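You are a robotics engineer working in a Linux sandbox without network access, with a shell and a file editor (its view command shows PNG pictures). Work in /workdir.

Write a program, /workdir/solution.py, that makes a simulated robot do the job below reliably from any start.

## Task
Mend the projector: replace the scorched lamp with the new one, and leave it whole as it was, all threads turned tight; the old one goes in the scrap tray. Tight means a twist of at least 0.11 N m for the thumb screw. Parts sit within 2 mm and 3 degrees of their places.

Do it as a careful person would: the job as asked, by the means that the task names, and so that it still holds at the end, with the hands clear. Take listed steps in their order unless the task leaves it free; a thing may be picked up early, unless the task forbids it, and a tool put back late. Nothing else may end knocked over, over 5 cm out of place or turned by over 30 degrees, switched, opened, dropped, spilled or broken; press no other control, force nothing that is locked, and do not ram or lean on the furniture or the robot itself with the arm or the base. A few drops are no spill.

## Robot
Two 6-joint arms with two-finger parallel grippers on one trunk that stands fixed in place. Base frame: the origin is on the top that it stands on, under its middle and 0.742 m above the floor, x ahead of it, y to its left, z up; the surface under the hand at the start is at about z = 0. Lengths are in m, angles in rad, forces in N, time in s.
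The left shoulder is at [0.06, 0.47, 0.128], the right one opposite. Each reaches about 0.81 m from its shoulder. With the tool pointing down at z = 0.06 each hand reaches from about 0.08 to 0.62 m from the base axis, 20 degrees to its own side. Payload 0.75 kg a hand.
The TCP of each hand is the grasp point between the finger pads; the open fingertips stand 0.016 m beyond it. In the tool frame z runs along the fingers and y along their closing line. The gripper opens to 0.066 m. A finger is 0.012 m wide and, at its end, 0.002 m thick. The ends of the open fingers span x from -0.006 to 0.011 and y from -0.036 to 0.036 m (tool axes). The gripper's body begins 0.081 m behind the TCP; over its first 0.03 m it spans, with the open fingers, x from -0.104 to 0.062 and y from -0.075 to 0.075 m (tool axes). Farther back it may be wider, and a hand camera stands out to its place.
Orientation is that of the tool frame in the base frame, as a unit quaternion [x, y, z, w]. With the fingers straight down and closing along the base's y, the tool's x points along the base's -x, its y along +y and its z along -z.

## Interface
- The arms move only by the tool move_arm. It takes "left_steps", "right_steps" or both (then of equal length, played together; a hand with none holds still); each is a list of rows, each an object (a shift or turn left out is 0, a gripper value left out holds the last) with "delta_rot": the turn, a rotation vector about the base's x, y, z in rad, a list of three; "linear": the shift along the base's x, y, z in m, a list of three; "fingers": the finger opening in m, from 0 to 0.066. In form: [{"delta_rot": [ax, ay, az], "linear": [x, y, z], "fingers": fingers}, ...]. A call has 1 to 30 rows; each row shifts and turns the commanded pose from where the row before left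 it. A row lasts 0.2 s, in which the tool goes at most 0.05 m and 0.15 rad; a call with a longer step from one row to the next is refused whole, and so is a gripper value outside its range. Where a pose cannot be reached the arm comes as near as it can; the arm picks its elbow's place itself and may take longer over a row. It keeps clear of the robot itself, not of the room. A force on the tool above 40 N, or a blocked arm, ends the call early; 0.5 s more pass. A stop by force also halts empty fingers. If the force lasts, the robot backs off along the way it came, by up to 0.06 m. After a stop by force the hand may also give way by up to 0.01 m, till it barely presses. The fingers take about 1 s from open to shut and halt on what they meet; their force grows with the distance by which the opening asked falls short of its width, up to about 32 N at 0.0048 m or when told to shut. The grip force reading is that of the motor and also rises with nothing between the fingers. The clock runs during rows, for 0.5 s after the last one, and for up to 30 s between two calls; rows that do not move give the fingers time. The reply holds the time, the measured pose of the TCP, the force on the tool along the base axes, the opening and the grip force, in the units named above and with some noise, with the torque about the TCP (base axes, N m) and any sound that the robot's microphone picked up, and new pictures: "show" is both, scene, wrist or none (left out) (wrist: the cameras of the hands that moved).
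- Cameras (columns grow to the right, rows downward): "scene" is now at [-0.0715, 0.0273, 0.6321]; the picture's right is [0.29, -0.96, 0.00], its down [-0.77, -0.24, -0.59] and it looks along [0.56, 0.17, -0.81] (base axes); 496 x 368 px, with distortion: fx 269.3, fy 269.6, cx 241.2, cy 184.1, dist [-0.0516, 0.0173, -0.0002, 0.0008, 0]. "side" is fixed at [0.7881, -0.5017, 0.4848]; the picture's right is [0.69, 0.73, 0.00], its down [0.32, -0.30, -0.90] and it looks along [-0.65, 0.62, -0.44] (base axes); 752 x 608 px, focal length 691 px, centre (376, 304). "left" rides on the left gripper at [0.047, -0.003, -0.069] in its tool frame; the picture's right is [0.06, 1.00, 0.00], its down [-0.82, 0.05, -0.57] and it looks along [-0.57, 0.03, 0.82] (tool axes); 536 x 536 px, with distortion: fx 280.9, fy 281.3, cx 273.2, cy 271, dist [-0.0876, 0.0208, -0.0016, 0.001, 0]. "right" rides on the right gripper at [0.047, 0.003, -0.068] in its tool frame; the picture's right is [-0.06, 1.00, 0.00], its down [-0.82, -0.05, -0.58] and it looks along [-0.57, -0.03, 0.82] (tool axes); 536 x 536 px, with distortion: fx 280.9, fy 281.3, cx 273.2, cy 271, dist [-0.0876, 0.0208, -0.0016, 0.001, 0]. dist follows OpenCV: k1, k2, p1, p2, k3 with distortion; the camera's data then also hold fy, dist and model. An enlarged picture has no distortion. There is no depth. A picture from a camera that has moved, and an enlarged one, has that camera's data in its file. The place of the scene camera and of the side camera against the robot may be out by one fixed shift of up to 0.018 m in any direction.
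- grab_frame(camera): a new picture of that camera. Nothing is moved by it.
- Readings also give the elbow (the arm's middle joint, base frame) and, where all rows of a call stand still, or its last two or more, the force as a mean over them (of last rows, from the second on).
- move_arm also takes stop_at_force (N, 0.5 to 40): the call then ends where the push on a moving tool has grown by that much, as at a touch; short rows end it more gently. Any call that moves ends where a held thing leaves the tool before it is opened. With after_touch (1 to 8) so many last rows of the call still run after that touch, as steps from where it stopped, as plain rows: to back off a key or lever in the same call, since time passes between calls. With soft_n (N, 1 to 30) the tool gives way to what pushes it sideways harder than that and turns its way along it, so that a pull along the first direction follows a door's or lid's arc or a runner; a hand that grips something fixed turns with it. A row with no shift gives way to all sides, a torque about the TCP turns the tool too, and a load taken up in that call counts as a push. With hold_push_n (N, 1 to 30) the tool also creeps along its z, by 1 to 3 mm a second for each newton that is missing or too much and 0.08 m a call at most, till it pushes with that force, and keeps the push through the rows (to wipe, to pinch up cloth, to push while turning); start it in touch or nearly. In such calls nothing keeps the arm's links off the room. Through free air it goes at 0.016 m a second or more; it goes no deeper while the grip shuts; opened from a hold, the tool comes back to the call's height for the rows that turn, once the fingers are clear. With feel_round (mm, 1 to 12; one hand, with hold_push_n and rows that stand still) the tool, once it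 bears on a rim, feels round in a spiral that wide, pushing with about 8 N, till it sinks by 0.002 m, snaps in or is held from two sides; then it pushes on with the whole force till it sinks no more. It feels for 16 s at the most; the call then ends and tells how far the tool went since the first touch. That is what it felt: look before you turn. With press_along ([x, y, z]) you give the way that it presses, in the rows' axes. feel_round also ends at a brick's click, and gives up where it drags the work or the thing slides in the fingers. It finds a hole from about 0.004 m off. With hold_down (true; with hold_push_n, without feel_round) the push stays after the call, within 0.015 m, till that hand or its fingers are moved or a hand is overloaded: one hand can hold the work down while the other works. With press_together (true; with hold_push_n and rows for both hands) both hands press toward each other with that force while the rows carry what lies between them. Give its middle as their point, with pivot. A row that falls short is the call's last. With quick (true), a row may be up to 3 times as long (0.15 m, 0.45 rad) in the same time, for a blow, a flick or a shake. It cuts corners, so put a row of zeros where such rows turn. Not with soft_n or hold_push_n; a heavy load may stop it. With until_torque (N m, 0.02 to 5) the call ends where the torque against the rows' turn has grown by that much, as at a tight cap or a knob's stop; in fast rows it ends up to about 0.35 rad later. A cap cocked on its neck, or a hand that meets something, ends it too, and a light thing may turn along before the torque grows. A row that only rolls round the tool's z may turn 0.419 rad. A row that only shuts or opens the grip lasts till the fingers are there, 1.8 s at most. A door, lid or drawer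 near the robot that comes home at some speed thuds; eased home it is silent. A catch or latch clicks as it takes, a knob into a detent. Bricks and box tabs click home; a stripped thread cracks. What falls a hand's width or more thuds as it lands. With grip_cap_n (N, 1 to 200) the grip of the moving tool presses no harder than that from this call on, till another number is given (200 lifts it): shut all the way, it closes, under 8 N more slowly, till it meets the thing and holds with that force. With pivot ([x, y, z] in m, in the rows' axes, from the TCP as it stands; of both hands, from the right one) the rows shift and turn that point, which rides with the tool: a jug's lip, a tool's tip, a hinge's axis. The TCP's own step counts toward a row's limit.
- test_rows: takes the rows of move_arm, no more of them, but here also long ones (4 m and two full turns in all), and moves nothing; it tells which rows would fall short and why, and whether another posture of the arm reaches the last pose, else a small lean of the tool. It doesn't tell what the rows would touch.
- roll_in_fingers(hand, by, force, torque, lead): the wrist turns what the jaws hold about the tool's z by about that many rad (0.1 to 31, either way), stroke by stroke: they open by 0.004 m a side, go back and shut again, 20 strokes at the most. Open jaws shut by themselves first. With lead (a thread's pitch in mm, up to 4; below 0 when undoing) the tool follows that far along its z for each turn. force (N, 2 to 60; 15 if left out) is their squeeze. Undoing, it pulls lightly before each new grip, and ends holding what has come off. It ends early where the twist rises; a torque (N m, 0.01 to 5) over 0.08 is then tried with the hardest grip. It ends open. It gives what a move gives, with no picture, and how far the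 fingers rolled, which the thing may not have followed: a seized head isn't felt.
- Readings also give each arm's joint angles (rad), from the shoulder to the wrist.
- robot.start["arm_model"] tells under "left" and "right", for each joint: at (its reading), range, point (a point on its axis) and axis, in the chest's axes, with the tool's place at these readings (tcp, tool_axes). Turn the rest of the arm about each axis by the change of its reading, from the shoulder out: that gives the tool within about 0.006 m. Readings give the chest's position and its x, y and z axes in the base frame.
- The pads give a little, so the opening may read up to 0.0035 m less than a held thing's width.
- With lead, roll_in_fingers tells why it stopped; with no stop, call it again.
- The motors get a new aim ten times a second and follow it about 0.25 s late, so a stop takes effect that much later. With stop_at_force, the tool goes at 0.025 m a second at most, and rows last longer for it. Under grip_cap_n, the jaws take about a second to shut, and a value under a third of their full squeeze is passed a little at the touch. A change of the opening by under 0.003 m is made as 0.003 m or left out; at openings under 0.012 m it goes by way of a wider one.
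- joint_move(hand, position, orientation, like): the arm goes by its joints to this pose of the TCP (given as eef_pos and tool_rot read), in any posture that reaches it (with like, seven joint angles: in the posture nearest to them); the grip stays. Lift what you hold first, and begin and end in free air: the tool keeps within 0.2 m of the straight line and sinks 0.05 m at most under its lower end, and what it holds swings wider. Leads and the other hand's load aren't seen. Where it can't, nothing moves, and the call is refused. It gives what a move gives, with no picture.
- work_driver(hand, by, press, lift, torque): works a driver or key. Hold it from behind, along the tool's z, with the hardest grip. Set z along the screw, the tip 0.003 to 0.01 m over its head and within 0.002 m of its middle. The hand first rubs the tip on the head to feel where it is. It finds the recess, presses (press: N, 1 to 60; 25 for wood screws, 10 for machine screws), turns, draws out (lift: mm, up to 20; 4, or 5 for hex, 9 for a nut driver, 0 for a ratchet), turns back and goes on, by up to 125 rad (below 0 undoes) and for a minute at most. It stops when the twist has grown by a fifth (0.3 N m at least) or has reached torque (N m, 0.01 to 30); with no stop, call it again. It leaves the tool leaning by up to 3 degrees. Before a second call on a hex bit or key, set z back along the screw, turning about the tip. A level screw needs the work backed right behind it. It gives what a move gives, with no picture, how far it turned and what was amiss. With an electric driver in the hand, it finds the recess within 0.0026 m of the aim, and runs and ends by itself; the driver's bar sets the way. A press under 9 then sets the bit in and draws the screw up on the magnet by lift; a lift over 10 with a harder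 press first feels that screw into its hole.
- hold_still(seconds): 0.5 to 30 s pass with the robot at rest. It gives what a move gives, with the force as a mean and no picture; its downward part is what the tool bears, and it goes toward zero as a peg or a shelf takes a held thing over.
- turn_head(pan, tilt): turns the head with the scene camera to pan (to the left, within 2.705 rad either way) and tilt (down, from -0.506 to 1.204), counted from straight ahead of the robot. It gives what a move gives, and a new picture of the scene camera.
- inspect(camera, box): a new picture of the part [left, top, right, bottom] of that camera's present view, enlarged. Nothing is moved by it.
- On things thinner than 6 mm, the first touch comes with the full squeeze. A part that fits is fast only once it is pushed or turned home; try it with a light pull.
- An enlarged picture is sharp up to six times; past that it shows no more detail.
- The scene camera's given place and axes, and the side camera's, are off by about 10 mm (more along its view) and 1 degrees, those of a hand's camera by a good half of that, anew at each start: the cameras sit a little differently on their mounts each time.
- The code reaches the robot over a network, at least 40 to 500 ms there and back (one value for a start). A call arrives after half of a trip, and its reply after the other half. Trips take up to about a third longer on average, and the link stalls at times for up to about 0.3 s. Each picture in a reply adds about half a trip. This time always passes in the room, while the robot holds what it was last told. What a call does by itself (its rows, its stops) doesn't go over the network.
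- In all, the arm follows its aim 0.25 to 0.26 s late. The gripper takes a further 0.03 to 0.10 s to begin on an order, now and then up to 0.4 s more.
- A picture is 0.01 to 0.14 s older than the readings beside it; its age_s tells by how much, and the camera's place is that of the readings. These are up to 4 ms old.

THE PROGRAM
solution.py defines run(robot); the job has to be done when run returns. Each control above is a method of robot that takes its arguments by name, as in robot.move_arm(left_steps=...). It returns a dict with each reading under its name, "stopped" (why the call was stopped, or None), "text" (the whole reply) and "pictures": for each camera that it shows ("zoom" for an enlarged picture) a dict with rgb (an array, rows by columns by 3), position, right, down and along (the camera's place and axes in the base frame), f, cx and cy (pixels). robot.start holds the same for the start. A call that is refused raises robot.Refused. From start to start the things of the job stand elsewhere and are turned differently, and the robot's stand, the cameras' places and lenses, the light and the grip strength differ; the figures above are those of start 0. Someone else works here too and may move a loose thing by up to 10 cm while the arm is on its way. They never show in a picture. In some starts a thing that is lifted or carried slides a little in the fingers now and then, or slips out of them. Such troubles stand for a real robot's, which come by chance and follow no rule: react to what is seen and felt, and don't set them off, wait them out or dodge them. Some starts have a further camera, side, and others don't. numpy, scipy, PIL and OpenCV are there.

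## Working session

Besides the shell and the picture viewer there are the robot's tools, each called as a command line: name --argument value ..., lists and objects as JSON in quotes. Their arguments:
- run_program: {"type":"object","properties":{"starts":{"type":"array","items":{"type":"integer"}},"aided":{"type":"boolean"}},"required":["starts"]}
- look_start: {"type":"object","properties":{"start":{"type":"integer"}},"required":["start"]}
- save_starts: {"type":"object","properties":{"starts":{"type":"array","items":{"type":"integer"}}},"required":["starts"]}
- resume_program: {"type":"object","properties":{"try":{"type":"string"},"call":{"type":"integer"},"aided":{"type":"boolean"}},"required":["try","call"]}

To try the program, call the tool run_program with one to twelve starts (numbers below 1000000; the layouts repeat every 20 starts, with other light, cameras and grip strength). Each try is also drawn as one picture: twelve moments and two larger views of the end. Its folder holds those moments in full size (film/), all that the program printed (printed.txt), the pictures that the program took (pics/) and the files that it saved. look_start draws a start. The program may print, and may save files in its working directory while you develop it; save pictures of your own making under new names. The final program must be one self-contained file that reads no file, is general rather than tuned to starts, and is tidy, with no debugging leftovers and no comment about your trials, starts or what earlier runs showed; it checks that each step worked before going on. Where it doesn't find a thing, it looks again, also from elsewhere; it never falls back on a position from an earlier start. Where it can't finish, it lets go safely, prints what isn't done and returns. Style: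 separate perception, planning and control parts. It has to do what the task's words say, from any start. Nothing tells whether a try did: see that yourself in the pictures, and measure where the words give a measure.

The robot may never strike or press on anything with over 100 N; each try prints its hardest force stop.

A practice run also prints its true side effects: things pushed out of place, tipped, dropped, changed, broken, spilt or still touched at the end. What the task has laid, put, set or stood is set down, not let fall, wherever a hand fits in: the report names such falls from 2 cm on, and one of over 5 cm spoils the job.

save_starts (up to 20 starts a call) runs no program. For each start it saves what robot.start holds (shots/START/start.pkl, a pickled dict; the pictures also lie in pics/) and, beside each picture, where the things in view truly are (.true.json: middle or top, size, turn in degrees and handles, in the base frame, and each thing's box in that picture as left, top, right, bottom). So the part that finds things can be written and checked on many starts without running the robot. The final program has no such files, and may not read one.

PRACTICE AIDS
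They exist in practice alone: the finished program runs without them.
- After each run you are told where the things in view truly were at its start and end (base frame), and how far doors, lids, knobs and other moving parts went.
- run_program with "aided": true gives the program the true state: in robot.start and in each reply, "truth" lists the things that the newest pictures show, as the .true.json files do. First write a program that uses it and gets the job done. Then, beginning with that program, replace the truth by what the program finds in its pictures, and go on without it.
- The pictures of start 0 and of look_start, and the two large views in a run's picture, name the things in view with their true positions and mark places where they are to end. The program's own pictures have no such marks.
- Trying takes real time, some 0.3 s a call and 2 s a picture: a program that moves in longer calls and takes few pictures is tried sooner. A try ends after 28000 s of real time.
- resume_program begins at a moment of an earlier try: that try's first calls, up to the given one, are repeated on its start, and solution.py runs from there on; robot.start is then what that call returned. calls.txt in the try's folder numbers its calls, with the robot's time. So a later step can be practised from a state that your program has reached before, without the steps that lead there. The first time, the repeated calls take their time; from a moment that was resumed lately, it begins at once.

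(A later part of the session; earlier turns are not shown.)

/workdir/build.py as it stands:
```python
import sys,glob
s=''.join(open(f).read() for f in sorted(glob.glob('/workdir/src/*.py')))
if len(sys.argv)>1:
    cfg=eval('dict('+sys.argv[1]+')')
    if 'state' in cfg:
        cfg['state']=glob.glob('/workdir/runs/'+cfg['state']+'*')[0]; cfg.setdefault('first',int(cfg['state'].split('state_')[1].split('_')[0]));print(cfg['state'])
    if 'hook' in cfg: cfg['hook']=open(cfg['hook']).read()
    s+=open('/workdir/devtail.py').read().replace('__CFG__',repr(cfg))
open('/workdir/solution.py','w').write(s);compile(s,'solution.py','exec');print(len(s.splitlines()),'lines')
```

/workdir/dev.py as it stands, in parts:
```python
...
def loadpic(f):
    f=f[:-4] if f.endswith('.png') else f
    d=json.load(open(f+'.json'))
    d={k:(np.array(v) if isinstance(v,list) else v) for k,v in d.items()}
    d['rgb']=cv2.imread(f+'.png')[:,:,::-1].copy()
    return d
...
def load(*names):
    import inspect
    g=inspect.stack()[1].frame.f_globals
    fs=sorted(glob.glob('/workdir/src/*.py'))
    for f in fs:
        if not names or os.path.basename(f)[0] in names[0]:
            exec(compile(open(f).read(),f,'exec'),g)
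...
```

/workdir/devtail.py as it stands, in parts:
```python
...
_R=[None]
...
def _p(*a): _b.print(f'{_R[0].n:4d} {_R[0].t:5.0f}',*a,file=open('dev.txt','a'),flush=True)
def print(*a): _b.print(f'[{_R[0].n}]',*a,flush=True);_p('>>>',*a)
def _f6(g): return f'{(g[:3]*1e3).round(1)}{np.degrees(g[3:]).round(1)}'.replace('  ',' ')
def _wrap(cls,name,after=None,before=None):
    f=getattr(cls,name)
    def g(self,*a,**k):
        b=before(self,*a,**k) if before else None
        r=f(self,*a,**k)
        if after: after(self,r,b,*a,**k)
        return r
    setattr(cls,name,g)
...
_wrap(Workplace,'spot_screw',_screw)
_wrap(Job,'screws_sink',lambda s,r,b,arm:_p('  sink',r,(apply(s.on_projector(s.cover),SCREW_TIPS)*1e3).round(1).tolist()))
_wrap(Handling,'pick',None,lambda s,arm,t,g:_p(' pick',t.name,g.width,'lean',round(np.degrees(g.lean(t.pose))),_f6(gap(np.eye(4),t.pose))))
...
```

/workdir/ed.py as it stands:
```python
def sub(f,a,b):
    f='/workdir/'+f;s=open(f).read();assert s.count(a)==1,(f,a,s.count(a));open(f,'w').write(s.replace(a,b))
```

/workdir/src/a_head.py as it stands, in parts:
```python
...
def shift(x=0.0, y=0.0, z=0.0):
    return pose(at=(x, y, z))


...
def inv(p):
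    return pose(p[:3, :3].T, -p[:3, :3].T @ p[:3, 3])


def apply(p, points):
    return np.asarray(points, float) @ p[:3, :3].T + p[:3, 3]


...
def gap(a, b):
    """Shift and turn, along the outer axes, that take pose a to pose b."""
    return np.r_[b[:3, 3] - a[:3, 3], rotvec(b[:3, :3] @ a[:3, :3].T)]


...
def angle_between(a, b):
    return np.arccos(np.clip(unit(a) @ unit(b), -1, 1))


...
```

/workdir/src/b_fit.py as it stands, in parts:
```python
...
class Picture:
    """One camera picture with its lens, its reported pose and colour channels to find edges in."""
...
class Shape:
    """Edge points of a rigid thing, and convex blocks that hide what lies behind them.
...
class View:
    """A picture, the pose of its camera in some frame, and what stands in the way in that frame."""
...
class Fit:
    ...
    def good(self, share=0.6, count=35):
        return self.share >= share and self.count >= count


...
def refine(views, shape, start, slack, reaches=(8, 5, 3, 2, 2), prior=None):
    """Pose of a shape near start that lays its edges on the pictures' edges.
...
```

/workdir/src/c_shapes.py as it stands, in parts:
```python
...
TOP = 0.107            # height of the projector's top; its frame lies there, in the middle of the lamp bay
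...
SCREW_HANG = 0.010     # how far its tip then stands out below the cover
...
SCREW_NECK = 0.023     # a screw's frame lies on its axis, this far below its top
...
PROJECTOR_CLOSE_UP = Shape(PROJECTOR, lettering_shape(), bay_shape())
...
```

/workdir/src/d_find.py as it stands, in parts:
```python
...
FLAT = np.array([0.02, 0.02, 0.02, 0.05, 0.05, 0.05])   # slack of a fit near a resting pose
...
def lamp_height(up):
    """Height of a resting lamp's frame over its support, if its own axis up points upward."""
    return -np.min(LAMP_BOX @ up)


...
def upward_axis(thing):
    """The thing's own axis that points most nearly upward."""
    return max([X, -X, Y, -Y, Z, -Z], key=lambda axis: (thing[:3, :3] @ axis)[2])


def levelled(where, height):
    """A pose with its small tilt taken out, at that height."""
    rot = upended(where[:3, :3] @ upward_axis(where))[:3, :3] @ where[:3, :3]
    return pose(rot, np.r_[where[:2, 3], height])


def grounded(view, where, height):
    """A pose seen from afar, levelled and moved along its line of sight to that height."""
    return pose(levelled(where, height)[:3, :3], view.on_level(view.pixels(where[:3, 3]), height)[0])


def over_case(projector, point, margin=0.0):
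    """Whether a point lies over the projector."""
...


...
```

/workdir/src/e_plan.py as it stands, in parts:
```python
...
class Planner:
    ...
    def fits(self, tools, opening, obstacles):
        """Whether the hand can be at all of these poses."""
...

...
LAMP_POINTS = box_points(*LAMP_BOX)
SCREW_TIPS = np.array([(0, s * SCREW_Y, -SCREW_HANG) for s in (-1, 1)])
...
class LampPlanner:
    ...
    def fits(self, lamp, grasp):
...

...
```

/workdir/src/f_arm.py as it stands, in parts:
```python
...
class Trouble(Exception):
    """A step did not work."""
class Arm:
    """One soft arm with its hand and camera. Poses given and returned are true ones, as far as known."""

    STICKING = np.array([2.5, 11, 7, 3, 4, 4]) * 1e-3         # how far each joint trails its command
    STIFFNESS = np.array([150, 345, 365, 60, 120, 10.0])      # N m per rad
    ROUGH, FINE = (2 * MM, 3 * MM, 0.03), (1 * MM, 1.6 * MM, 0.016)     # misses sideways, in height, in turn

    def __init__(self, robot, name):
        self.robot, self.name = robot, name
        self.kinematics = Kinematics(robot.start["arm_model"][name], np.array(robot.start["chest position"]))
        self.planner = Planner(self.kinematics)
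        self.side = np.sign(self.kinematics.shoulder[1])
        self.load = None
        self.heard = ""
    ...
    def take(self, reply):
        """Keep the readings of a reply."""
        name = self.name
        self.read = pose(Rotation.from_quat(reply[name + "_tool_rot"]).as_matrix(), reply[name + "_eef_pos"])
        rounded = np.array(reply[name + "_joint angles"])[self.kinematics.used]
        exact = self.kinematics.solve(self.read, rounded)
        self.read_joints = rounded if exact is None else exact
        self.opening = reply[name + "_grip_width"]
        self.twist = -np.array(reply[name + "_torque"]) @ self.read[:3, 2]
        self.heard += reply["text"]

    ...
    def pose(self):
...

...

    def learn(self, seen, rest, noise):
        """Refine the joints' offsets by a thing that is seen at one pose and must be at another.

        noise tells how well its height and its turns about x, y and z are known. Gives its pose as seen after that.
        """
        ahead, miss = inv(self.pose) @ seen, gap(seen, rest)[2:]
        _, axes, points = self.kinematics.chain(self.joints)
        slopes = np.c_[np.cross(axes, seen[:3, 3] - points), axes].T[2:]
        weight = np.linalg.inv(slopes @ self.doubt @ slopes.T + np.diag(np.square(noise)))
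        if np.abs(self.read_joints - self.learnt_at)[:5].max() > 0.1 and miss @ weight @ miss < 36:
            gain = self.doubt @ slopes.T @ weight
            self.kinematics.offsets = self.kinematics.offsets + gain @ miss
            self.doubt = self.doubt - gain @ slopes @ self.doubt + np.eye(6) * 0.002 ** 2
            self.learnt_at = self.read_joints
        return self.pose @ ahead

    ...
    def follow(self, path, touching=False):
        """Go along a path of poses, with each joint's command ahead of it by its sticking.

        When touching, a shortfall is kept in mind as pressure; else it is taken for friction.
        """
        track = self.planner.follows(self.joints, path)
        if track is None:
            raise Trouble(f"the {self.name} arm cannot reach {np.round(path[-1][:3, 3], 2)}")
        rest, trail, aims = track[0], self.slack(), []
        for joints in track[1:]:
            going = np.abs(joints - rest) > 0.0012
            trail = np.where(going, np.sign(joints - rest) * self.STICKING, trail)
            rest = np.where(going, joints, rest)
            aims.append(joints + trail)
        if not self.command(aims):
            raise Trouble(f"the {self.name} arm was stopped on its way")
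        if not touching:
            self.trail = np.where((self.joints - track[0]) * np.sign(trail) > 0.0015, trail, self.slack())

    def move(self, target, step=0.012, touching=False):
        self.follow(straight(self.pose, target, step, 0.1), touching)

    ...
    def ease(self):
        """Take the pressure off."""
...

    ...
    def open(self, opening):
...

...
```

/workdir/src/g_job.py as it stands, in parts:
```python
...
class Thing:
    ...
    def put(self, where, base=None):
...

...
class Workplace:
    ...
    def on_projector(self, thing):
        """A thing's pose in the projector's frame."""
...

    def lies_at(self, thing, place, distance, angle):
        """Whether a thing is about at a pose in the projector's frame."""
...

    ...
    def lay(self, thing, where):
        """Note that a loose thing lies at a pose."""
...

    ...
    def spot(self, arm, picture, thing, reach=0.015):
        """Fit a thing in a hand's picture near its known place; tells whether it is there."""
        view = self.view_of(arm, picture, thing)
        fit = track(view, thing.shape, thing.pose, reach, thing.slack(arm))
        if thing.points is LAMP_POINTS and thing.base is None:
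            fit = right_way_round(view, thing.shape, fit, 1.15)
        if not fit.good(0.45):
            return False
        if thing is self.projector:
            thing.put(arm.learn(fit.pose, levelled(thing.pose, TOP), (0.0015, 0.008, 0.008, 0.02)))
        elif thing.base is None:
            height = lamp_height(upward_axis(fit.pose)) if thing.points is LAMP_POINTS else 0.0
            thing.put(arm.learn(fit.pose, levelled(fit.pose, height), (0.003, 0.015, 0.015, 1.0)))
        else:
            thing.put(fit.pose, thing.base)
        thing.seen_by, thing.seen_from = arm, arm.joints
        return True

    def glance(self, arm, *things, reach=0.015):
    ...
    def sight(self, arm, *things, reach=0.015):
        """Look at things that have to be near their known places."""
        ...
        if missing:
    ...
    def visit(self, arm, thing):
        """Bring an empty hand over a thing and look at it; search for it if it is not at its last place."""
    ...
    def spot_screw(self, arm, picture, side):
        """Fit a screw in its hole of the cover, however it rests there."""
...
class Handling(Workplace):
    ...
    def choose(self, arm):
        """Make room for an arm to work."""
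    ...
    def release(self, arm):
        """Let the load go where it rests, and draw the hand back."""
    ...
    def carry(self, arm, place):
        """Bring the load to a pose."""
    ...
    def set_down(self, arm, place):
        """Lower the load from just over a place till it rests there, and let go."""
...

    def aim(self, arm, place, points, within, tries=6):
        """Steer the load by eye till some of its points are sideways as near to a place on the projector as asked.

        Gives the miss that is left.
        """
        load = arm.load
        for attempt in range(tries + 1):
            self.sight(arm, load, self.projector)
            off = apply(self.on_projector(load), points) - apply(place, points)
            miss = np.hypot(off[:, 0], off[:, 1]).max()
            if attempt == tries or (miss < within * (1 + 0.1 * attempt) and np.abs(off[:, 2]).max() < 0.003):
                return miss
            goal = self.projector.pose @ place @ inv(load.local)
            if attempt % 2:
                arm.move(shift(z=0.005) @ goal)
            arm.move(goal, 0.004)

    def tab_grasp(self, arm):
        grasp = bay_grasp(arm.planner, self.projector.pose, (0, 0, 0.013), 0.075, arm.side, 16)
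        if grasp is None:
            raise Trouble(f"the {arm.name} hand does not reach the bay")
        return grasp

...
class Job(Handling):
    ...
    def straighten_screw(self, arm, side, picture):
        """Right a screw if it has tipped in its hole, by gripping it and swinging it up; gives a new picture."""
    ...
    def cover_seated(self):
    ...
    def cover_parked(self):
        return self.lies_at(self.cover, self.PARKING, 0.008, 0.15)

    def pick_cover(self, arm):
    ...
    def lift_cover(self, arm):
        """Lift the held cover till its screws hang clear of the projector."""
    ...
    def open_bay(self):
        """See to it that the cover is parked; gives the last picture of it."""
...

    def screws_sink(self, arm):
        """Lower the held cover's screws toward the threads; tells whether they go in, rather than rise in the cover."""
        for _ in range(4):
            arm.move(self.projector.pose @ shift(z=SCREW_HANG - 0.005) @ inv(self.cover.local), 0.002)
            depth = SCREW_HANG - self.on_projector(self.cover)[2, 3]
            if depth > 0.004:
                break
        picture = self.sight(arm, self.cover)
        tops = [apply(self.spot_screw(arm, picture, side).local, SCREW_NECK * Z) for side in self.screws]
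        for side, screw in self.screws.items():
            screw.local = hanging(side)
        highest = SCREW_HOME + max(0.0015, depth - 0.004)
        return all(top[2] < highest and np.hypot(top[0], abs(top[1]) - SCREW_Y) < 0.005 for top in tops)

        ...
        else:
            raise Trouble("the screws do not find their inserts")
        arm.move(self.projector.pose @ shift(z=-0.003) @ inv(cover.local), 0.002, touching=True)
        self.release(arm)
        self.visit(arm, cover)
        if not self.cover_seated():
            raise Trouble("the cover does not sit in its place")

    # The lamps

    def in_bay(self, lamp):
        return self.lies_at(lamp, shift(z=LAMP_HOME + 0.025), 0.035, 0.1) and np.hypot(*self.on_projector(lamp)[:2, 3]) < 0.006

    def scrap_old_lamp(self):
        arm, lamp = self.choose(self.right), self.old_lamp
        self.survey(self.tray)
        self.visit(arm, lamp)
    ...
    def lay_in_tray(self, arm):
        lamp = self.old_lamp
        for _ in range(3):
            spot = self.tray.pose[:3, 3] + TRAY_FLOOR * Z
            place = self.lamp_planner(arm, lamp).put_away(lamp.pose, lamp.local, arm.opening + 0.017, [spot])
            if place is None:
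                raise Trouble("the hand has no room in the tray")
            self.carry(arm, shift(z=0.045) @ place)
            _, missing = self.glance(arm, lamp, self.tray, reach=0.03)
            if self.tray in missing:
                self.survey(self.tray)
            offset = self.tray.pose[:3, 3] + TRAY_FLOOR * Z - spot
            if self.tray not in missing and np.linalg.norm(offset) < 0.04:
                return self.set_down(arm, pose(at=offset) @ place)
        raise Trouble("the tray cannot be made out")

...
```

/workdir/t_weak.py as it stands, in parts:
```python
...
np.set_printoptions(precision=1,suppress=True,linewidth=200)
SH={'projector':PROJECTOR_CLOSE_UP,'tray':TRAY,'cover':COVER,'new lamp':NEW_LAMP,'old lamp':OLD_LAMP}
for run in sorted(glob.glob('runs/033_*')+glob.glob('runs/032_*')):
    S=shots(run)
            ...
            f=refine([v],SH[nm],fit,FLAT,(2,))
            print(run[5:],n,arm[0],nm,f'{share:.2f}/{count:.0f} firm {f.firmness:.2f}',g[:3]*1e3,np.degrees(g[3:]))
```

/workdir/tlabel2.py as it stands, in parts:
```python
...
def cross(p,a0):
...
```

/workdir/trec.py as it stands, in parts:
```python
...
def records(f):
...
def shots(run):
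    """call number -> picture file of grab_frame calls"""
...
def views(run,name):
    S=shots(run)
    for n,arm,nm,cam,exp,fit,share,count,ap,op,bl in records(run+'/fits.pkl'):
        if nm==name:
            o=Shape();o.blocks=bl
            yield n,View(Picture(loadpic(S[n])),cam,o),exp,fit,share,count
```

```bash
cd /workdir && cat > t_weak2.py <<'E'
from trec import *
np.set_printoptions(precision=1,suppress=True,linewidth=200)
for run in sorted(glob.glob('runs/033_*')+glob.glob('runs/032_*')):
    S=shots(run);k=0
    for n,arm,nm,cam,exp,fit,share,count,ap,op,bl in records(run+'/fits.pkl'):
        g=gap(exp,fit);tilt=np.degrees(np.hypot(*g[3:5]))
        if nm=='projector' and count<130 and (tilt>1.0 or abs(g[2])>.003 or share<.45 or count<35):
            o=Shape();o.blocks=bl;v=View(Picture(loadpic(S[n])),cam,o)
            f=refine([v],PROJECTOR_CLOSE_UP,fit,FLAT,(2,))
            t=refine([v],PROJECTOR_CLOSE_UP,exp,np.repeat([.005,.01],3));gt=gap(exp,t.pose)
            print(run[5:],n,arm[0],f'{share:.2f}/{count:.0f} firm {f.firmness:.2f}',g[:3]*1e3,np.degrees(g[3:]),'| tight',f'{t.share:.2f}/{t.count:.0f} {t.firmness:.2f}',gt[:3]*1e3,np.degrees(gt[3:]))
E
python3 t_weak2.py
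```

```text
032_start26 291 l 0.82/120 firm 0.16 [-0.2  0.8  3.2] [0.2 0.7 0.5] | tight 0.82/123 0.17 [-0.1  0.6  2.3] [-0.2 -0.2  0.4]
032_start26 295 l 0.70/35 firm 0.05 [-0.1  0.5  0. ] [-0.  0. -0.] | tight 0.70/35 0.11 [-0.1  0.5 -0. ] [-0.  0. -0.]
032_start26 401 r 1.00/79 firm 0.37 [ 1.2 -0.2 -0.2] [ 0.6 -1.2 -0.2] | tight 0.96/76 0.34 [ 1.4 -0.2 -0.6] [ 0.4 -0.7 -0.4]
032_start27 121 r 0.98/110 firm 0.77 [-0.9 -0.3 -2.1] [ 0.7 -0.8  0.3] | tight 0.99/110 0.91 [-0.8 -0.2 -2.2] [ 0.5 -0.7  0.2]
032_start27 202 r 0.99/89 firm 0.81 [-0.4  0.8 -2.5] [ 0.4 -1.3 -0.2] | tight 0.98/90 0.81 [-0.6  0.7 -3.3] [ 0.1 -0.9 -0.1]
032_start44 216 l 0.41/12 firm 0.03 [-0.8  1.4  1. ] [ 0.  -0.1  0.1] | tight 0.37/10 0.10 [-0.9  1.4  0.6] [ 0. -0.  0.]
032_start44 308 l 0.77/22 firm 0.01 [-0.  -0.2  0.1] [ 0. -0.  0.] | tight 0.77/22 0.05 [-0.1 -0.2  0.2] [-0. -0.  0.]
032_start44 464 r 1.00/95 firm 0.97 [ 0.   0.2 -0.4] [ 0.7 -0.8  0.2] | tight 0.99/95 0.97 [ 0.1  0.3 -0.5] [ 0.6 -0.7  0.2]
032_start45 130 r 1.00/109 firm 1.00 [-1.8 -0.7 -0.1] [ 0.8 -0.8  0.2] | tight 1.00/109 1.00 [-1.8 -0.7 -0.1] [ 0.7 -0.7  0.2]
032_start45 212 l 0.30/2 firm 0.06 [-0.5 -0.9  1.3] [ 0. -0. -0.] | tight 0.33/4 0.03 [ 0.2 -0.1  0.3] [-0. -0.  0.]
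032_start45 436 l 0.89/16 firm 0.02 [-0.  -0.  -0.2] [-0.  0.  0.] | tight 0.89/16 0.13 [ 0.  -0.1 -0.3] [-0.  0.  0.]
032_start45 450 l 0.85/18 firm 0.01 [-0.4 -0.3 -0.3] [-0.  0.  0.] | tight 0.95/18 0.13 [-5.3  4.1  8.3] [ 0.3 -0.2 -0. ]
033_start27 131 r 0.99/109 firm 0.84 [-0.9 -0.1 -2.2] [ 0.9 -0.9  0.2] | tight 0.99/108 0.84 [-0.9  0.  -2.2] [ 0.7 -0.8  0.2]
033_start27 236 l 0.00/0 firm 0.00 [0. 0. 0.] [0. 0. 0.] | tight 0.00/0 0.00 [0. 0. 0.] [0. 0. 0.]
033_start27 330 l 1.00/25 firm 1.00 [-0.2  2.7  0.1] [ 0.  0. -0.] | tight 1.00/25 1.00 [-0.3  2.8  0. ] [ 0.   0.  -0.1]
033_start27 332 l 1.00/3 firm 1.00 [ 5.2 -6.8  1.1] [-0.3  0.   4.1] | tight 1.00/1 1.00 [-0.7  0.   0.4] [0. 0. 0.]
033_start27 453 r 1.00/76 firm 1.00 [-0.4 -0.1 -2.1] [ 0.8 -1.2 -0.2] | tight 0.97/76 0.44 [-0.3 -0.1 -2.4] [ 0.5 -0.8 -0.4]
033_start28 199 l 0.30/9 firm 0.02 [-0.5  1.4  0.7] [ 0. -0. -0.] | tight 0.30/9 0.11 [-0.4  1.4  0.7] [ 0. -0. -0.]
033_start29 127 r 1.00/109 firm 0.96 [-1.2 -0.7 -1.3] [ 0.8 -0.9  0.2] | tight 1.00/109 0.96 [-1.1 -0.6 -1.3] [ 0.7 -0.8  0.2]
033_start29 215 l 0.77/27 firm 0.04 [-1.4  6.9  5. ] [ 0.  -0.2  0.2] | tight 0.75/27 0.10 [ 0.3 -0.3  1.6] [-0.  -0.   0.1]
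033_start29 289 l 0.90/91 firm 0.07 [0.3 2.2 3.5] [ 0.4 -0.1  0.7] | tight 0.92/95 0.40 [0.8 0.2 2.2] [-0.2  0.   0.5]
033_start29 293 l 1.00/25 firm 1.00 [ 0.  -0.5  0.1] [ 0. -0. -0.] | tight 1.00/25 1.00 [ 0.  -0.5  0.1] [ 0. -0. -0.]
033_start29 404 r 1.00/76 firm 1.00 [-0.6 -0.1 -1.8] [ 0.7 -0.7  0. ] | tight 1.00/76 1.00 [-0.4 -0.1 -1.9] [ 0.6 -0.5 -0.1]
033_start30 124 r 1.00/117 firm 1.00 [-1.9  0.8  0.8] [ 0.9 -0.6  0.3] | tight 1.00/117 1.00 [-1.9  0.9  0.8] [ 0.8 -0.5  0.3]
033_start30 216 l 0.30/7 firm 0.00 [ -0.4 -15.1 -12. ] [ 0.6 -0.4  0. ] | tight 0.22/5 0.08 [-0.8  0.1 -0.7] [-0.  0.  0.]
033_start30 309 l 0.95/24 firm 0.31 [-0.4  0.1 -0. ] [ 0. -0.  0.] | tight 0.95/24 0.36 [-0.5  0.2  0.1] [ 0. -0. -0.]
033_start31 55 l 0.97/126 firm 0.73 [-1.7  0.1  0.1] [-0.8 -1.  -0. ] | tight 0.98/127 0.76 [-1.6  0.2 -0.1] [-0.8 -0.9 -0. ]
033_start31 232 l 0.00/0 firm 0.00 [0. 0. 0.] [0. 0. 0.] | tight 0.00/0 0.00 [0. 0. 0.] [0. 0. 0.]
033_start31 365 l 1.00/10 firm 1.00 [0.2 0.  0.1] [-0. -0.  0.] | tight 1.00/10 1.00 [ 0.3 -0.   0.2] [-0. -0.  0.]
033_start31 367 l 0.02/1 firm 0.00 [-11.3  15.9  -0.3] [-0.  -0.   4.6] | tight 0.00/0 0.00 [0. 0. 0.] [0. 0. 0.]
033_start31 480 r 1.00/93 firm 0.87 [0.2 0.1 0.1] [ 0.6 -0.9  0.1] | tight 1.00/93 1.00 [0.3 0.1 0. ] [ 0.5 -0.8 -0. ]
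033_start32 149 r 0.96/122 firm 0.69 [-0.8 -0.9 -2.5] [ 0.7 -0.8  0.4] | tight 0.95/120 0.70 [-0.7 -0.8 -2.6] [ 0.6 -0.7  0.3]
033_start32 238 l 0.46/24 firm 0.03 [ 3.2  1.5 -1. ] [ 0.1 -0.8  0.2] | tight 0.46/22 0.10 [2.6 1.8 1.3] [-0.1  0.   0.1]
033_start32 247 l 0.66/95 firm 0.09 [-0.5  5.1 -0.4] [ 5.1 -2.5  2.7] | tight 0.79/104 0.23 [-0.5  0.4  2.4] [-0.1  0.2  0.5]
033_start32 249 l 0.50/34 firm 0.07 [-0.5  0.1 -0.6] [-0.1 -0.1  0.2] | tight 0.49/34 0.08 [-0.4  0.1 -0.7] [-0.  -0.2  0.2]
033_start32 251 l 0.28/10 firm 0.03 [-3.5  3.5  1.3] [ 0.2  1.2 -4.5] | tight 0.31/11 0.16 [1.2 1.7 0.4] [-0.1 -0.  -0.2]
033_start32 258 l 0.52/28 firm 0.04 [-0.3 -2.2 -1.2] [-0.1 -0.1  0.2] | tight 0.55/30 0.11 [ 1.  -3.  -3.4] [-0.2 -0.1  0.2]
033_start32 268 l 0.47/23 firm 0.03 [ 0.2 -2.2 -2.3] [-0.1 -0.1  0.2] | tight 0.49/24 0.11 [ 0.8 -2.5 -2.7] [-0.2 -0.   0.3]
033_start32 378 l 0.74/87 firm 0.21 [-1.   4.5 -1.7] [ 4.7 -3.4  2.5] | tight 0.77/88 0.18 [-1.1 -0.1  1.8] [-0.1  0.1  0.5]
033_start32 382 l 0.25/8 firm 0.09 [-1.  -0.5  0.4] [ 0.1  0.5 -2.5] | tight 0.33/10 0.09 [0.  0.1 0.2] [-0.3  0.1  0.4]
033_start32 494 r 1.00/90 firm 0.99 [-0.5 -2.6 -4.8] [ 0.6 -0.9 -0. ] | tight 1.00/90 0.99 [-0.5 -2.6 -4.9] [ 0.5 -0.8 -0. ]
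033_start33 260 l 0.04/0 firm 0.06 [-0. -0.  0.] [ 0.  -0.  -4.6] | tight 0.00/0 0.00 [0. 0. 0.] [0. 0. 0.]
033_start33 356 l 0.93/65 firm 0.01 [-1.   2.3  4.1] [-0.2  0.2  0.3] | tight 0.93/65 0.17 [-0.9  2.3  3.8] [-0.1 -0.   0.4]
033_start33 358 l 0.93/28 firm 0.00 [-0.4  0.5 -0.3] [ 0.1  0.  -0.1] | tight 0.93/28 0.01 [-0.5  0.5 -0.4] [ 0.1  0.  -0.1]
033_start33 360 l 0.50/1 firm 0.00 [ 0.   0.5 -0.1] [-0.  0.  0.] | tight 0.50/1 0.02 [ 0.   0.5 -0.1] [-0.  0.  0.]
033_start33 384 l 0.00/0 firm 0.00 [0. 0. 0.] [0. 0. 0.] | tight 0.00/0 0.00 [0. 0. 0.] [0. 0. 0.]
033_start34 137 r 0.99/124 firm 0.77 [-1.7 -0.3 -2.1] [ 0.8 -1.   0.5] | tight 0.99/124 0.77 [-1.6 -0.2 -2.2] [ 0.7 -0.9  0.5]
033_start34 421 r 1.00/89 firm 1.00 [-0.1 -0.2 -1.6] [ 0.9 -1.3 -0.2] | tight 0.97/86 0.40 [-0.  -0.2 -1.8] [ 0.7 -1.  -0.3]
```

```bash
cd /workdir && cat > e1.py <<'E'
from ed import sub
import re
G='src/g_job.py';F='src/f_arm.py'
# fits
sub(G,'''        if not fit.good(0.45):
            return False
        if thing is self.projector:
            thing.put(arm.learn(fit.pose, levelled(thing.pose, TOP), (0.0015, 0.008, 0.008, 0.02)))
        elif thing.base is None:
            height = lamp_height(upward_axis(fit.pose)) if thing.points is LAMP_POINTS else 0.0
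            thing.put(arm.learn(fit.pose, levelled(fit.pose, height), (0.003, 0.015, 0.015, 1.0)))
''','''        if not fit.good(0.45):
            return False
        if thing is self.projector:
            if fit.count < 140 and fit.firmness < 0.5 and np.linalg.norm(gap(thing.pose, fit.pose)[3:]) > 0.035:
                return False      # a glimpse is too little to believe that it has turned
            thing.put(arm.learn(fit, levelled(thing.pose, TOP), (0.0015, 0.008, 0.008, 0.02)))
        elif thing is self.tray:
            thing.put(grounded(view, fit.pose, 0.0))
        elif thing.base is None:
            height = lamp_height(upward_axis(fit.pose)) if thing.points is LAMP_POINTS else 0.0
            thing.put(arm.learn(fit, levelled(fit.pose, height), (0.003, 0.015, 0.015, 1.0)))
''')
sub(F,'''    def learn(self, seen, rest, noise):
        """Refine the joints' offsets by a thing that is seen at one pose and must be at another.
''','''    def learn(self, fit, rest, noise):
        """Refine the joints' offsets by a thing that is fitted at one pose and must be at another.
''')
sub(F,'''        ahead, miss = inv(self.pose) @ seen, gap(seen, rest)[2:]
''','''        ahead, miss = inv(self.pose) @ fit.pose, gap(fit.pose, rest)[2:]
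''')
sub(F,"np.cross(axes, seen[:3, 3] - points)","np.cross(axes, fit.pose[:3, 3] - points)")
sub(F,"        if np.abs(self.read_joints - self.learnt_at)[:5].max() > 0.1 and miss @ weight @ miss < 36:",
"        if fit.count > 100 and np.abs(self.read_joints - self.learnt_at)[:5].max() > 0.1 and miss @ weight @ miss < 36:")
# tray
sub(G,'''            if self.tray not in missing and np.linalg.norm(offset) < 0.04:
                return self.set_down(arm, pose(at=offset) @ place)
        raise Trouble("the tray cannot be made out")''','''            if np.linalg.norm(offset) < 0.03:
                return self.set_down(arm, pose(at=offset) @ place)
        raise Trouble("the tray does not stay in its place")''')
# wind-up guard
sub(F,'''        self.twist = -np.array''','''        self.bearing = reply[name + "_wrist_force"][2]        # how hard the hand presses down, give or take friction
        self.twist = -np.array''')
sub(F,'''        if not touching:
            self.trail = np.where(''','''        if not touching:
            if self.bearing > self.CONTACT:
                self.ease()
                raise Trouble(f"the {self.name} hand meets something")
            self.trail = np.where(''')
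sub(F,'''    ROUGH, FINE =''','''    CONTACT = 12.0                                            # N; more than friction makes the force read
    ROUGH, FINE =''')
# parked
sub(G,'''        return self.lies_at(self.cover, self.PARKING, 0.008, 0.15)
''','''        """Whether the cover lies safely across the projector's corner with both screws hanging free."""
        case, cover = self.projector.pose, self.cover.pose
        return (self.lies_at(self.cover, self.PARKING, 0.02, 0.2) and over_case(case, cover[:3, 3], -0.014)
                and not any(over_case(case, tip, 0.005) for tip in apply(cover, SCREW_TIPS)))
''')
# close_bay
s=open(G).read()
a=s.index('    def screws_sink');b=s.index('    # The lamps')
s=s[:a]+'''    def meet_inserts(self, arm):
        """Bring the tips of the held cover's screws just into the mouths of their inserts."""
        mouths = shift(z=SCREW_HANG)
        for _ in range(6):
            if self.aim(arm, shift(z=0.004) @ mouths, SCREW_TIPS, 0.001) < 0.002:
                for lead in (0.0, 0.001, 0.002, 0.003):
                    if self.on_projector(self.cover)[2, 3] > SCREW_HANG + 0.001:
                        arm.move(self.projector.pose @ shift(z=-lead) @ mouths @ inv(self.cover.local), 0.002, True)
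                sideways, height = self.off_target(arm, mouths, SCREW_TIPS)
                if sideways < 0.002 and height < 0.003:
                    return
            arm.move(shift(z=0.008) @ arm.pose, 0.003)
        raise Trouble("the screws do not find their inserts")

    def close_bay(self):
        """Set the cover's screws into their inserts and let it settle down along them.

        The hand cannot yield as the free cover does, so pushed all the way they would jam and spring out.
        """
        arm, cover = self.choose(self.left), self.cover
        picture = self.visit(arm, cover)
        if self.cover_seated():
            return
        if not self.cover_parked():
            picture = self.open_bay()
        for side in self.screws:
            picture = self.straighten_screw(arm, side, picture)
        self.pick_cover(arm)
        self.lift_cover(arm)
        self.carry(arm, shift(z=0.022) @ self.projector.pose)
        self.meet_inserts(arm)
        self.release(arm)
        self.lay(cover, self.projector.pose)
        self.visit(arm, cover)
        if not self.cover_seated():
            raise Trouble("the cover does not sit in its place")

'''+s[b:]
a=s.index('    def aim(');b=s.index('    def tab_grasp')
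s=s[:a]+'''    def off_target(self, arm, place, points):
        """Look how far some points of the load are from a place on the projector, sideways and in height."""
        self.sight(arm, arm.load, self.projector)
        off = apply(self.on_projector(arm.load), points) - apply(place, points)
        return np.hypot(off[:, 0], off[:, 1]).max(), np.abs(off[:, 2]).max()

    def aim(self, arm, place, points, within, tries=6):
        """Steer the load by eye till some of its points are sideways as near to a place on the projector as asked.

        Gives the miss that is left.
        """
        for attempt in range(tries + 1):
            sideways, height = self.off_target(arm, place, points)
            if attempt == tries or (sideways < within * (1 + 0.1 * attempt) and height < 0.003):
                return sideways
            goal = self.projector.pose @ place @ inv(arm.load.local)
            if attempt % 2:
                arm.move(shift(z=0.005) @ goal)
            arm.move(goal, 0.004)

'''+s[b:]
open(G,'w').write(s)
sub('devtail.py',"""_wrap(Job,'screws_sink',lambda s,r,b,arm:_p('  sink',r,(apply(s.on_projector(s.cover),SCREW_TIPS)*1e3).round(1).tolist()))""",
"""_wrap(Job,'meet_inserts',lambda s,r,b,arm:_p('  met',_R[0].n-b,(apply(s.on_projector(s.cover),SCREW_TIPS)*1e3-[[0,-56,0],[0,56,0]]).round(1).tolist()),lambda *a:_R[0].n)
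_wrap(Handling,'off_target',lambda s,r,b,*a:_p('  off',np.round(np.array(r)*1e3,1),'z',round(s.on_projector(a[0].load)[2,3]*1e3,1)))""")
E
python3 e1.py && cat > h_drop2.py <<'E'
def experiment(job):
    arm,cover,P=job.left,job.cover,job.projector
    def truth():
        return [(t['name'][-5:],t.get('centre'),t.get('tilt')) for t in _R[0].last.get('truth',[]) if t['name'] in('lamp cover','thumb screw')]
    job.visit(arm,cover)
    for i in range(16):
        job.pick_cover(arm);job.lift_cover(arm)
        if i==0: job.carry(arm,shift(z=.022)@P.pose)
        n=_R[0].n
        job.meet_inserts(arm)
        tips=(apply(job.on_projector(cover),SCREW_TIPS)*1e3-[[0,-56,0],[0,56,0]]).round(1)
        n=_R[0].n-n
        job.release(arm);job.lay(cover,P.pose)
        pic=job.visit(arm,cover);t=truth()
        out=[]
        for side in job.screws:
            s=job.spot_screw(arm,pic,side);out.append((round(np.degrees(angle_between(s.local[:3,2],Z))),round(apply(s.local,SCREW_NECK*Z)[2]*1e3,1)))
        print(i,n,tips.tolist(),'off',np.hypot(*tips[:,:2].T).round(1),'->',job.cover_seated(),_f6(gap(np.eye(4),cover.local)),out,[(x[1][2],x[2]) for x in t])
        if any(o[0]>14 for o in out):
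            try:
                for side in job.screws: pic=job.straighten_screw(arm,side,pic)
                print('   straightened')
            except Trouble as e: print('   ',e);break
    raise SystemExit
if k==7: experiment(job)
E
ls runs/033_start33/state* runs/033_start29/state*; python3 build.py "halt=0,hook='h_drop2.py',state='033_start33/state_7'"
```

```text
runs/033_start29/state_0_0.pkl
runs/033_start29/state_10_491.pkl
runs/033_start29/state_1_5.pkl
runs/033_start29/state_2_37.pkl
runs/033_start29/state_3_119.pkl
runs/033_start29/state_4_199.pkl
runs/033_start29/state_5_223.pkl
runs/033_start29/state_6_250.pkl
runs/033_start29/state_7_285.pkl
runs/033_start29/state_8_308.pkl
runs/033_start29/state_9_397.pkl
runs/033_start33/state_0_0.pkl
runs/033_start33/state_1_5.pkl
runs/033_start33/state_2_54.pkl
runs/033_start33/state_3_156.pkl
runs/033_start33/state_4_244.pkl
runs/033_start33/state_5_268.pkl
runs/033_start33/state_6_296.pkl
runs/033_start33/state_6_303.pkl
runs/033_start33/state_7_352.pkl
runs/033_start33/state_7_390.pkl
runs/033_start33/state_7_392.pkl
runs/033_start33/state_7_394.pkl
runs/033_start33/state_7_396.pkl
/workdir/runs/033_start33/state_7_390.pkl
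2066 lines
```

```bash
cd /workdir && python3 build.py "halt=0,hook='h_drop2.py',state='033_start33/state_7_352'"
```

```text
/workdir/runs/033_start33/state_7_352.pkl
2066 lines
```

resume_program --try "033_start33" --call 352 --aided true

```text
start 33: the program ran to its end; ended at 1180 s after 402 calls; force stops 0; side effects: none; picture: runs/042_start33/film.png
truly, at the start (base frame, m): lamp cover middle [0.221, -0.052, 0.115], turned -90.0 degrees; new lamp middle [0.08, 0.242, 0.03], turned -12.0 degrees; thumb screw middle [0.221, 0.004, 0.113], turned -90.0 degrees; thumb screw middle [0.221, -0.108, 0.113], turned -90.0 degrees; scrap tray top [0.24, -0.31, 0.004], turned -90.0 degrees; white projector middle [0.25, 0.0, 0.054], turned -90.0 degrees; scrap tray middle [0.24, -0.31, 0.014], turned -90.0 degrees; leaflet middle [0.559, 0.127, 0.133], turned -77.0 degrees
truly, at the end (base frame, m): lamp cover middle [0.19, -0.028, 0.115], turned -101.0 degrees; new lamp middle [0.19, -0.028, 0.065], turned -101.0 degrees; thumb screw middle [0.201, 0.027, 0.117], turned -54.0 degrees; thumb screw middle [0.18, -0.083, 0.117], turned -12.0 degrees; scorched lamp middle [0.242, -0.309, 0.043], turned -90.0 degrees; scrap tray top [0.24, -0.31, 0.004], turned -90.0 degrees; white projector middle [0.229, 0.018, 0.054], turned -101.0 degrees; scrap tray middle [0.24, -0.31, 0.014], turned -90.0 degrees; coiled network cable middle [0.61, -0.52, 0.01], turned -50.0 degrees; leaflet middle [0.559, 0.127, 0.133], turned -77.0 degrees
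loat64(25.5))] [(0.115, 0), (0.117, 0), (0.117, 0)]
[469] 3 19 [[0.6, -0.5, 0.8], [0.4, -0.5, 0.8]] off [0.8 0.6] -> True [ 0.2 -0.3 -1.3][-0.2 -0.8 -0.1] [(1, np.float64(24.2)), (0, np.float64(25.2))] [(0.115, 0), (0.117, 0), (0.117, 0)]
[496] 4 11 [[-0.1, 0.5, -1.9], [0.0, 0.5, -2.4]] off [0.5 0.5] -> True [ 0.7 0.2 -1.3][-0.2 -0.8 0.4] [(1, np.float64(26.3)), (1, np.float64(25.2))] [(0.115, 0), (0.117, 0), (0.117, 0)]
[521] 5 10 [[-0.1, 0.2, -1.0], [0.4, 0.2, -0.7]] off [0.2 0.4] -> True [ 0.4 0.4 -1.3][-0.2 -0.8 0.3] [(0, np.float64(25.3)), (1, np.float64(25.5))] [(0.115, 0), (0.117, 0), (0.117, 0)]
[544] 6 8 [[-0.3, -0.6, -0.3], [0.3, -0.7, -0.8]] off [0.7 0.8] -> True [ 0. -0.1 -1.3][-0.2 -0.9 -0. ] [(1, np.float64(26.5)), (1, np.float64(25.3))] [(0.115, 0), (0.117, 0), (0.117, 0)]
[563] 7 5 [[0.3, 0.3, -1.1], [0.1, 0.3, -0.3]] off [0.4 0.3] -> True [-0.1 0. -1.3][-0.2 -0.8 0.2] [(1, np.float64(24.1)), (1, np.float64(25.4))] [(0.115, 0), (0.117, 0), (0.117, 0)]
[588] 8 8 [[0.9, 1.0, 0.3], [0.6, 1.0, 0.8]] off [1.3 1.2] -> True [-0.4 -0.7 -1.4][-0.2 -0.9 -0.2] [(2, np.float64(24.1)), (1, np.float64(25.2))] [(0.115, 0), (0.117, 0), (0.117, 0)]
[611] 9 8 [[-0.7, -0.4, 0.2], [-0.4, -0.4, -0.1]] off [0.8 0.6] -> True [ 0.2 -0.4 -1.4][-0.2 -1. -0.1] [(1, np.float64(26.6)), (0, np.float64(25.4))] [(0.115, 0), (0.117, 0), (0.117, 0)]
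[632] 10 6 [[0.9, 0.0, -0.5], [0.6, 0.0, -0.6]] off [0.9 0.6] -> True [ 0.4 -0.1 -1.4][-0.2 -0.9 -0.8] [(2, np.float64(26.4)), (1, np.float64(24.4))] [(0.115, 0), (0.117, 0), (0.117, 0)]
[656] 11 10 [[0.1, -0.6, 0.4], [0.4, -0.6, 0.7]] off [0.6 0.7] -> True [ 0.3 -0.6 -1.5][-0.2 -1. -0.4] [(1, np.float64(24.2)), (0, np.float64(25.1))] [(0.115, 0), (0.117, 0), (0.117, 0)]
[678] 12 8 [[-0.4, 0.0, 1.1], [0.0, 0.0, 1.1]] off [0.4 0. ] -> True [ 0.9 0. -1.5][-0.2 -0.9 0.2] [(0, np.float64(25.4)), (0, np.float64(25.2))] [(0.115, 0), (0.117, 0), (0.117, 0)]
[701] 13 10 [[0.2, -0.4, 1.2], [-0.2, -0.4, 1.1]] off [0.4 0.4] -> True [ 0.3 -0.4 -1.5][-0.2 -1.  0.2] [(0, np.float64(25.4)), (0, np.float64(25.4))] [(0.115, 0), (0.117, 0), (0.117, 0)]
[729] 14 13 [[-1.5, -0.1, -1.0], [-0.4, -0.1, -0.9]] off [1.5 0.4] -> True [ 0.3 -0.3 -1.5][-0.2 -0.9 0.9] [(0, np.float64(25.2)), (0, np.float64(25.2))] [(0.115, 0), (0.117, 0), (0.117, 0)]
[754] 15 11 [[0.1, -0.3, 0.4], [-0.7, -0.3, 0.0]] off [0.3 0.8] -> True [ 0.5 0. -1.5][-0.2 -1.  0. ] [(1, np.float64(24.4)), (0, np.float64(25.6))] [(0.115, 0), (0.117, 0), (0.117, 0)]
[754] END t 1179 cpu 26
```

```bash
cd /workdir && python3 build.py "halt=0"
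```

```text
2066 lines
```

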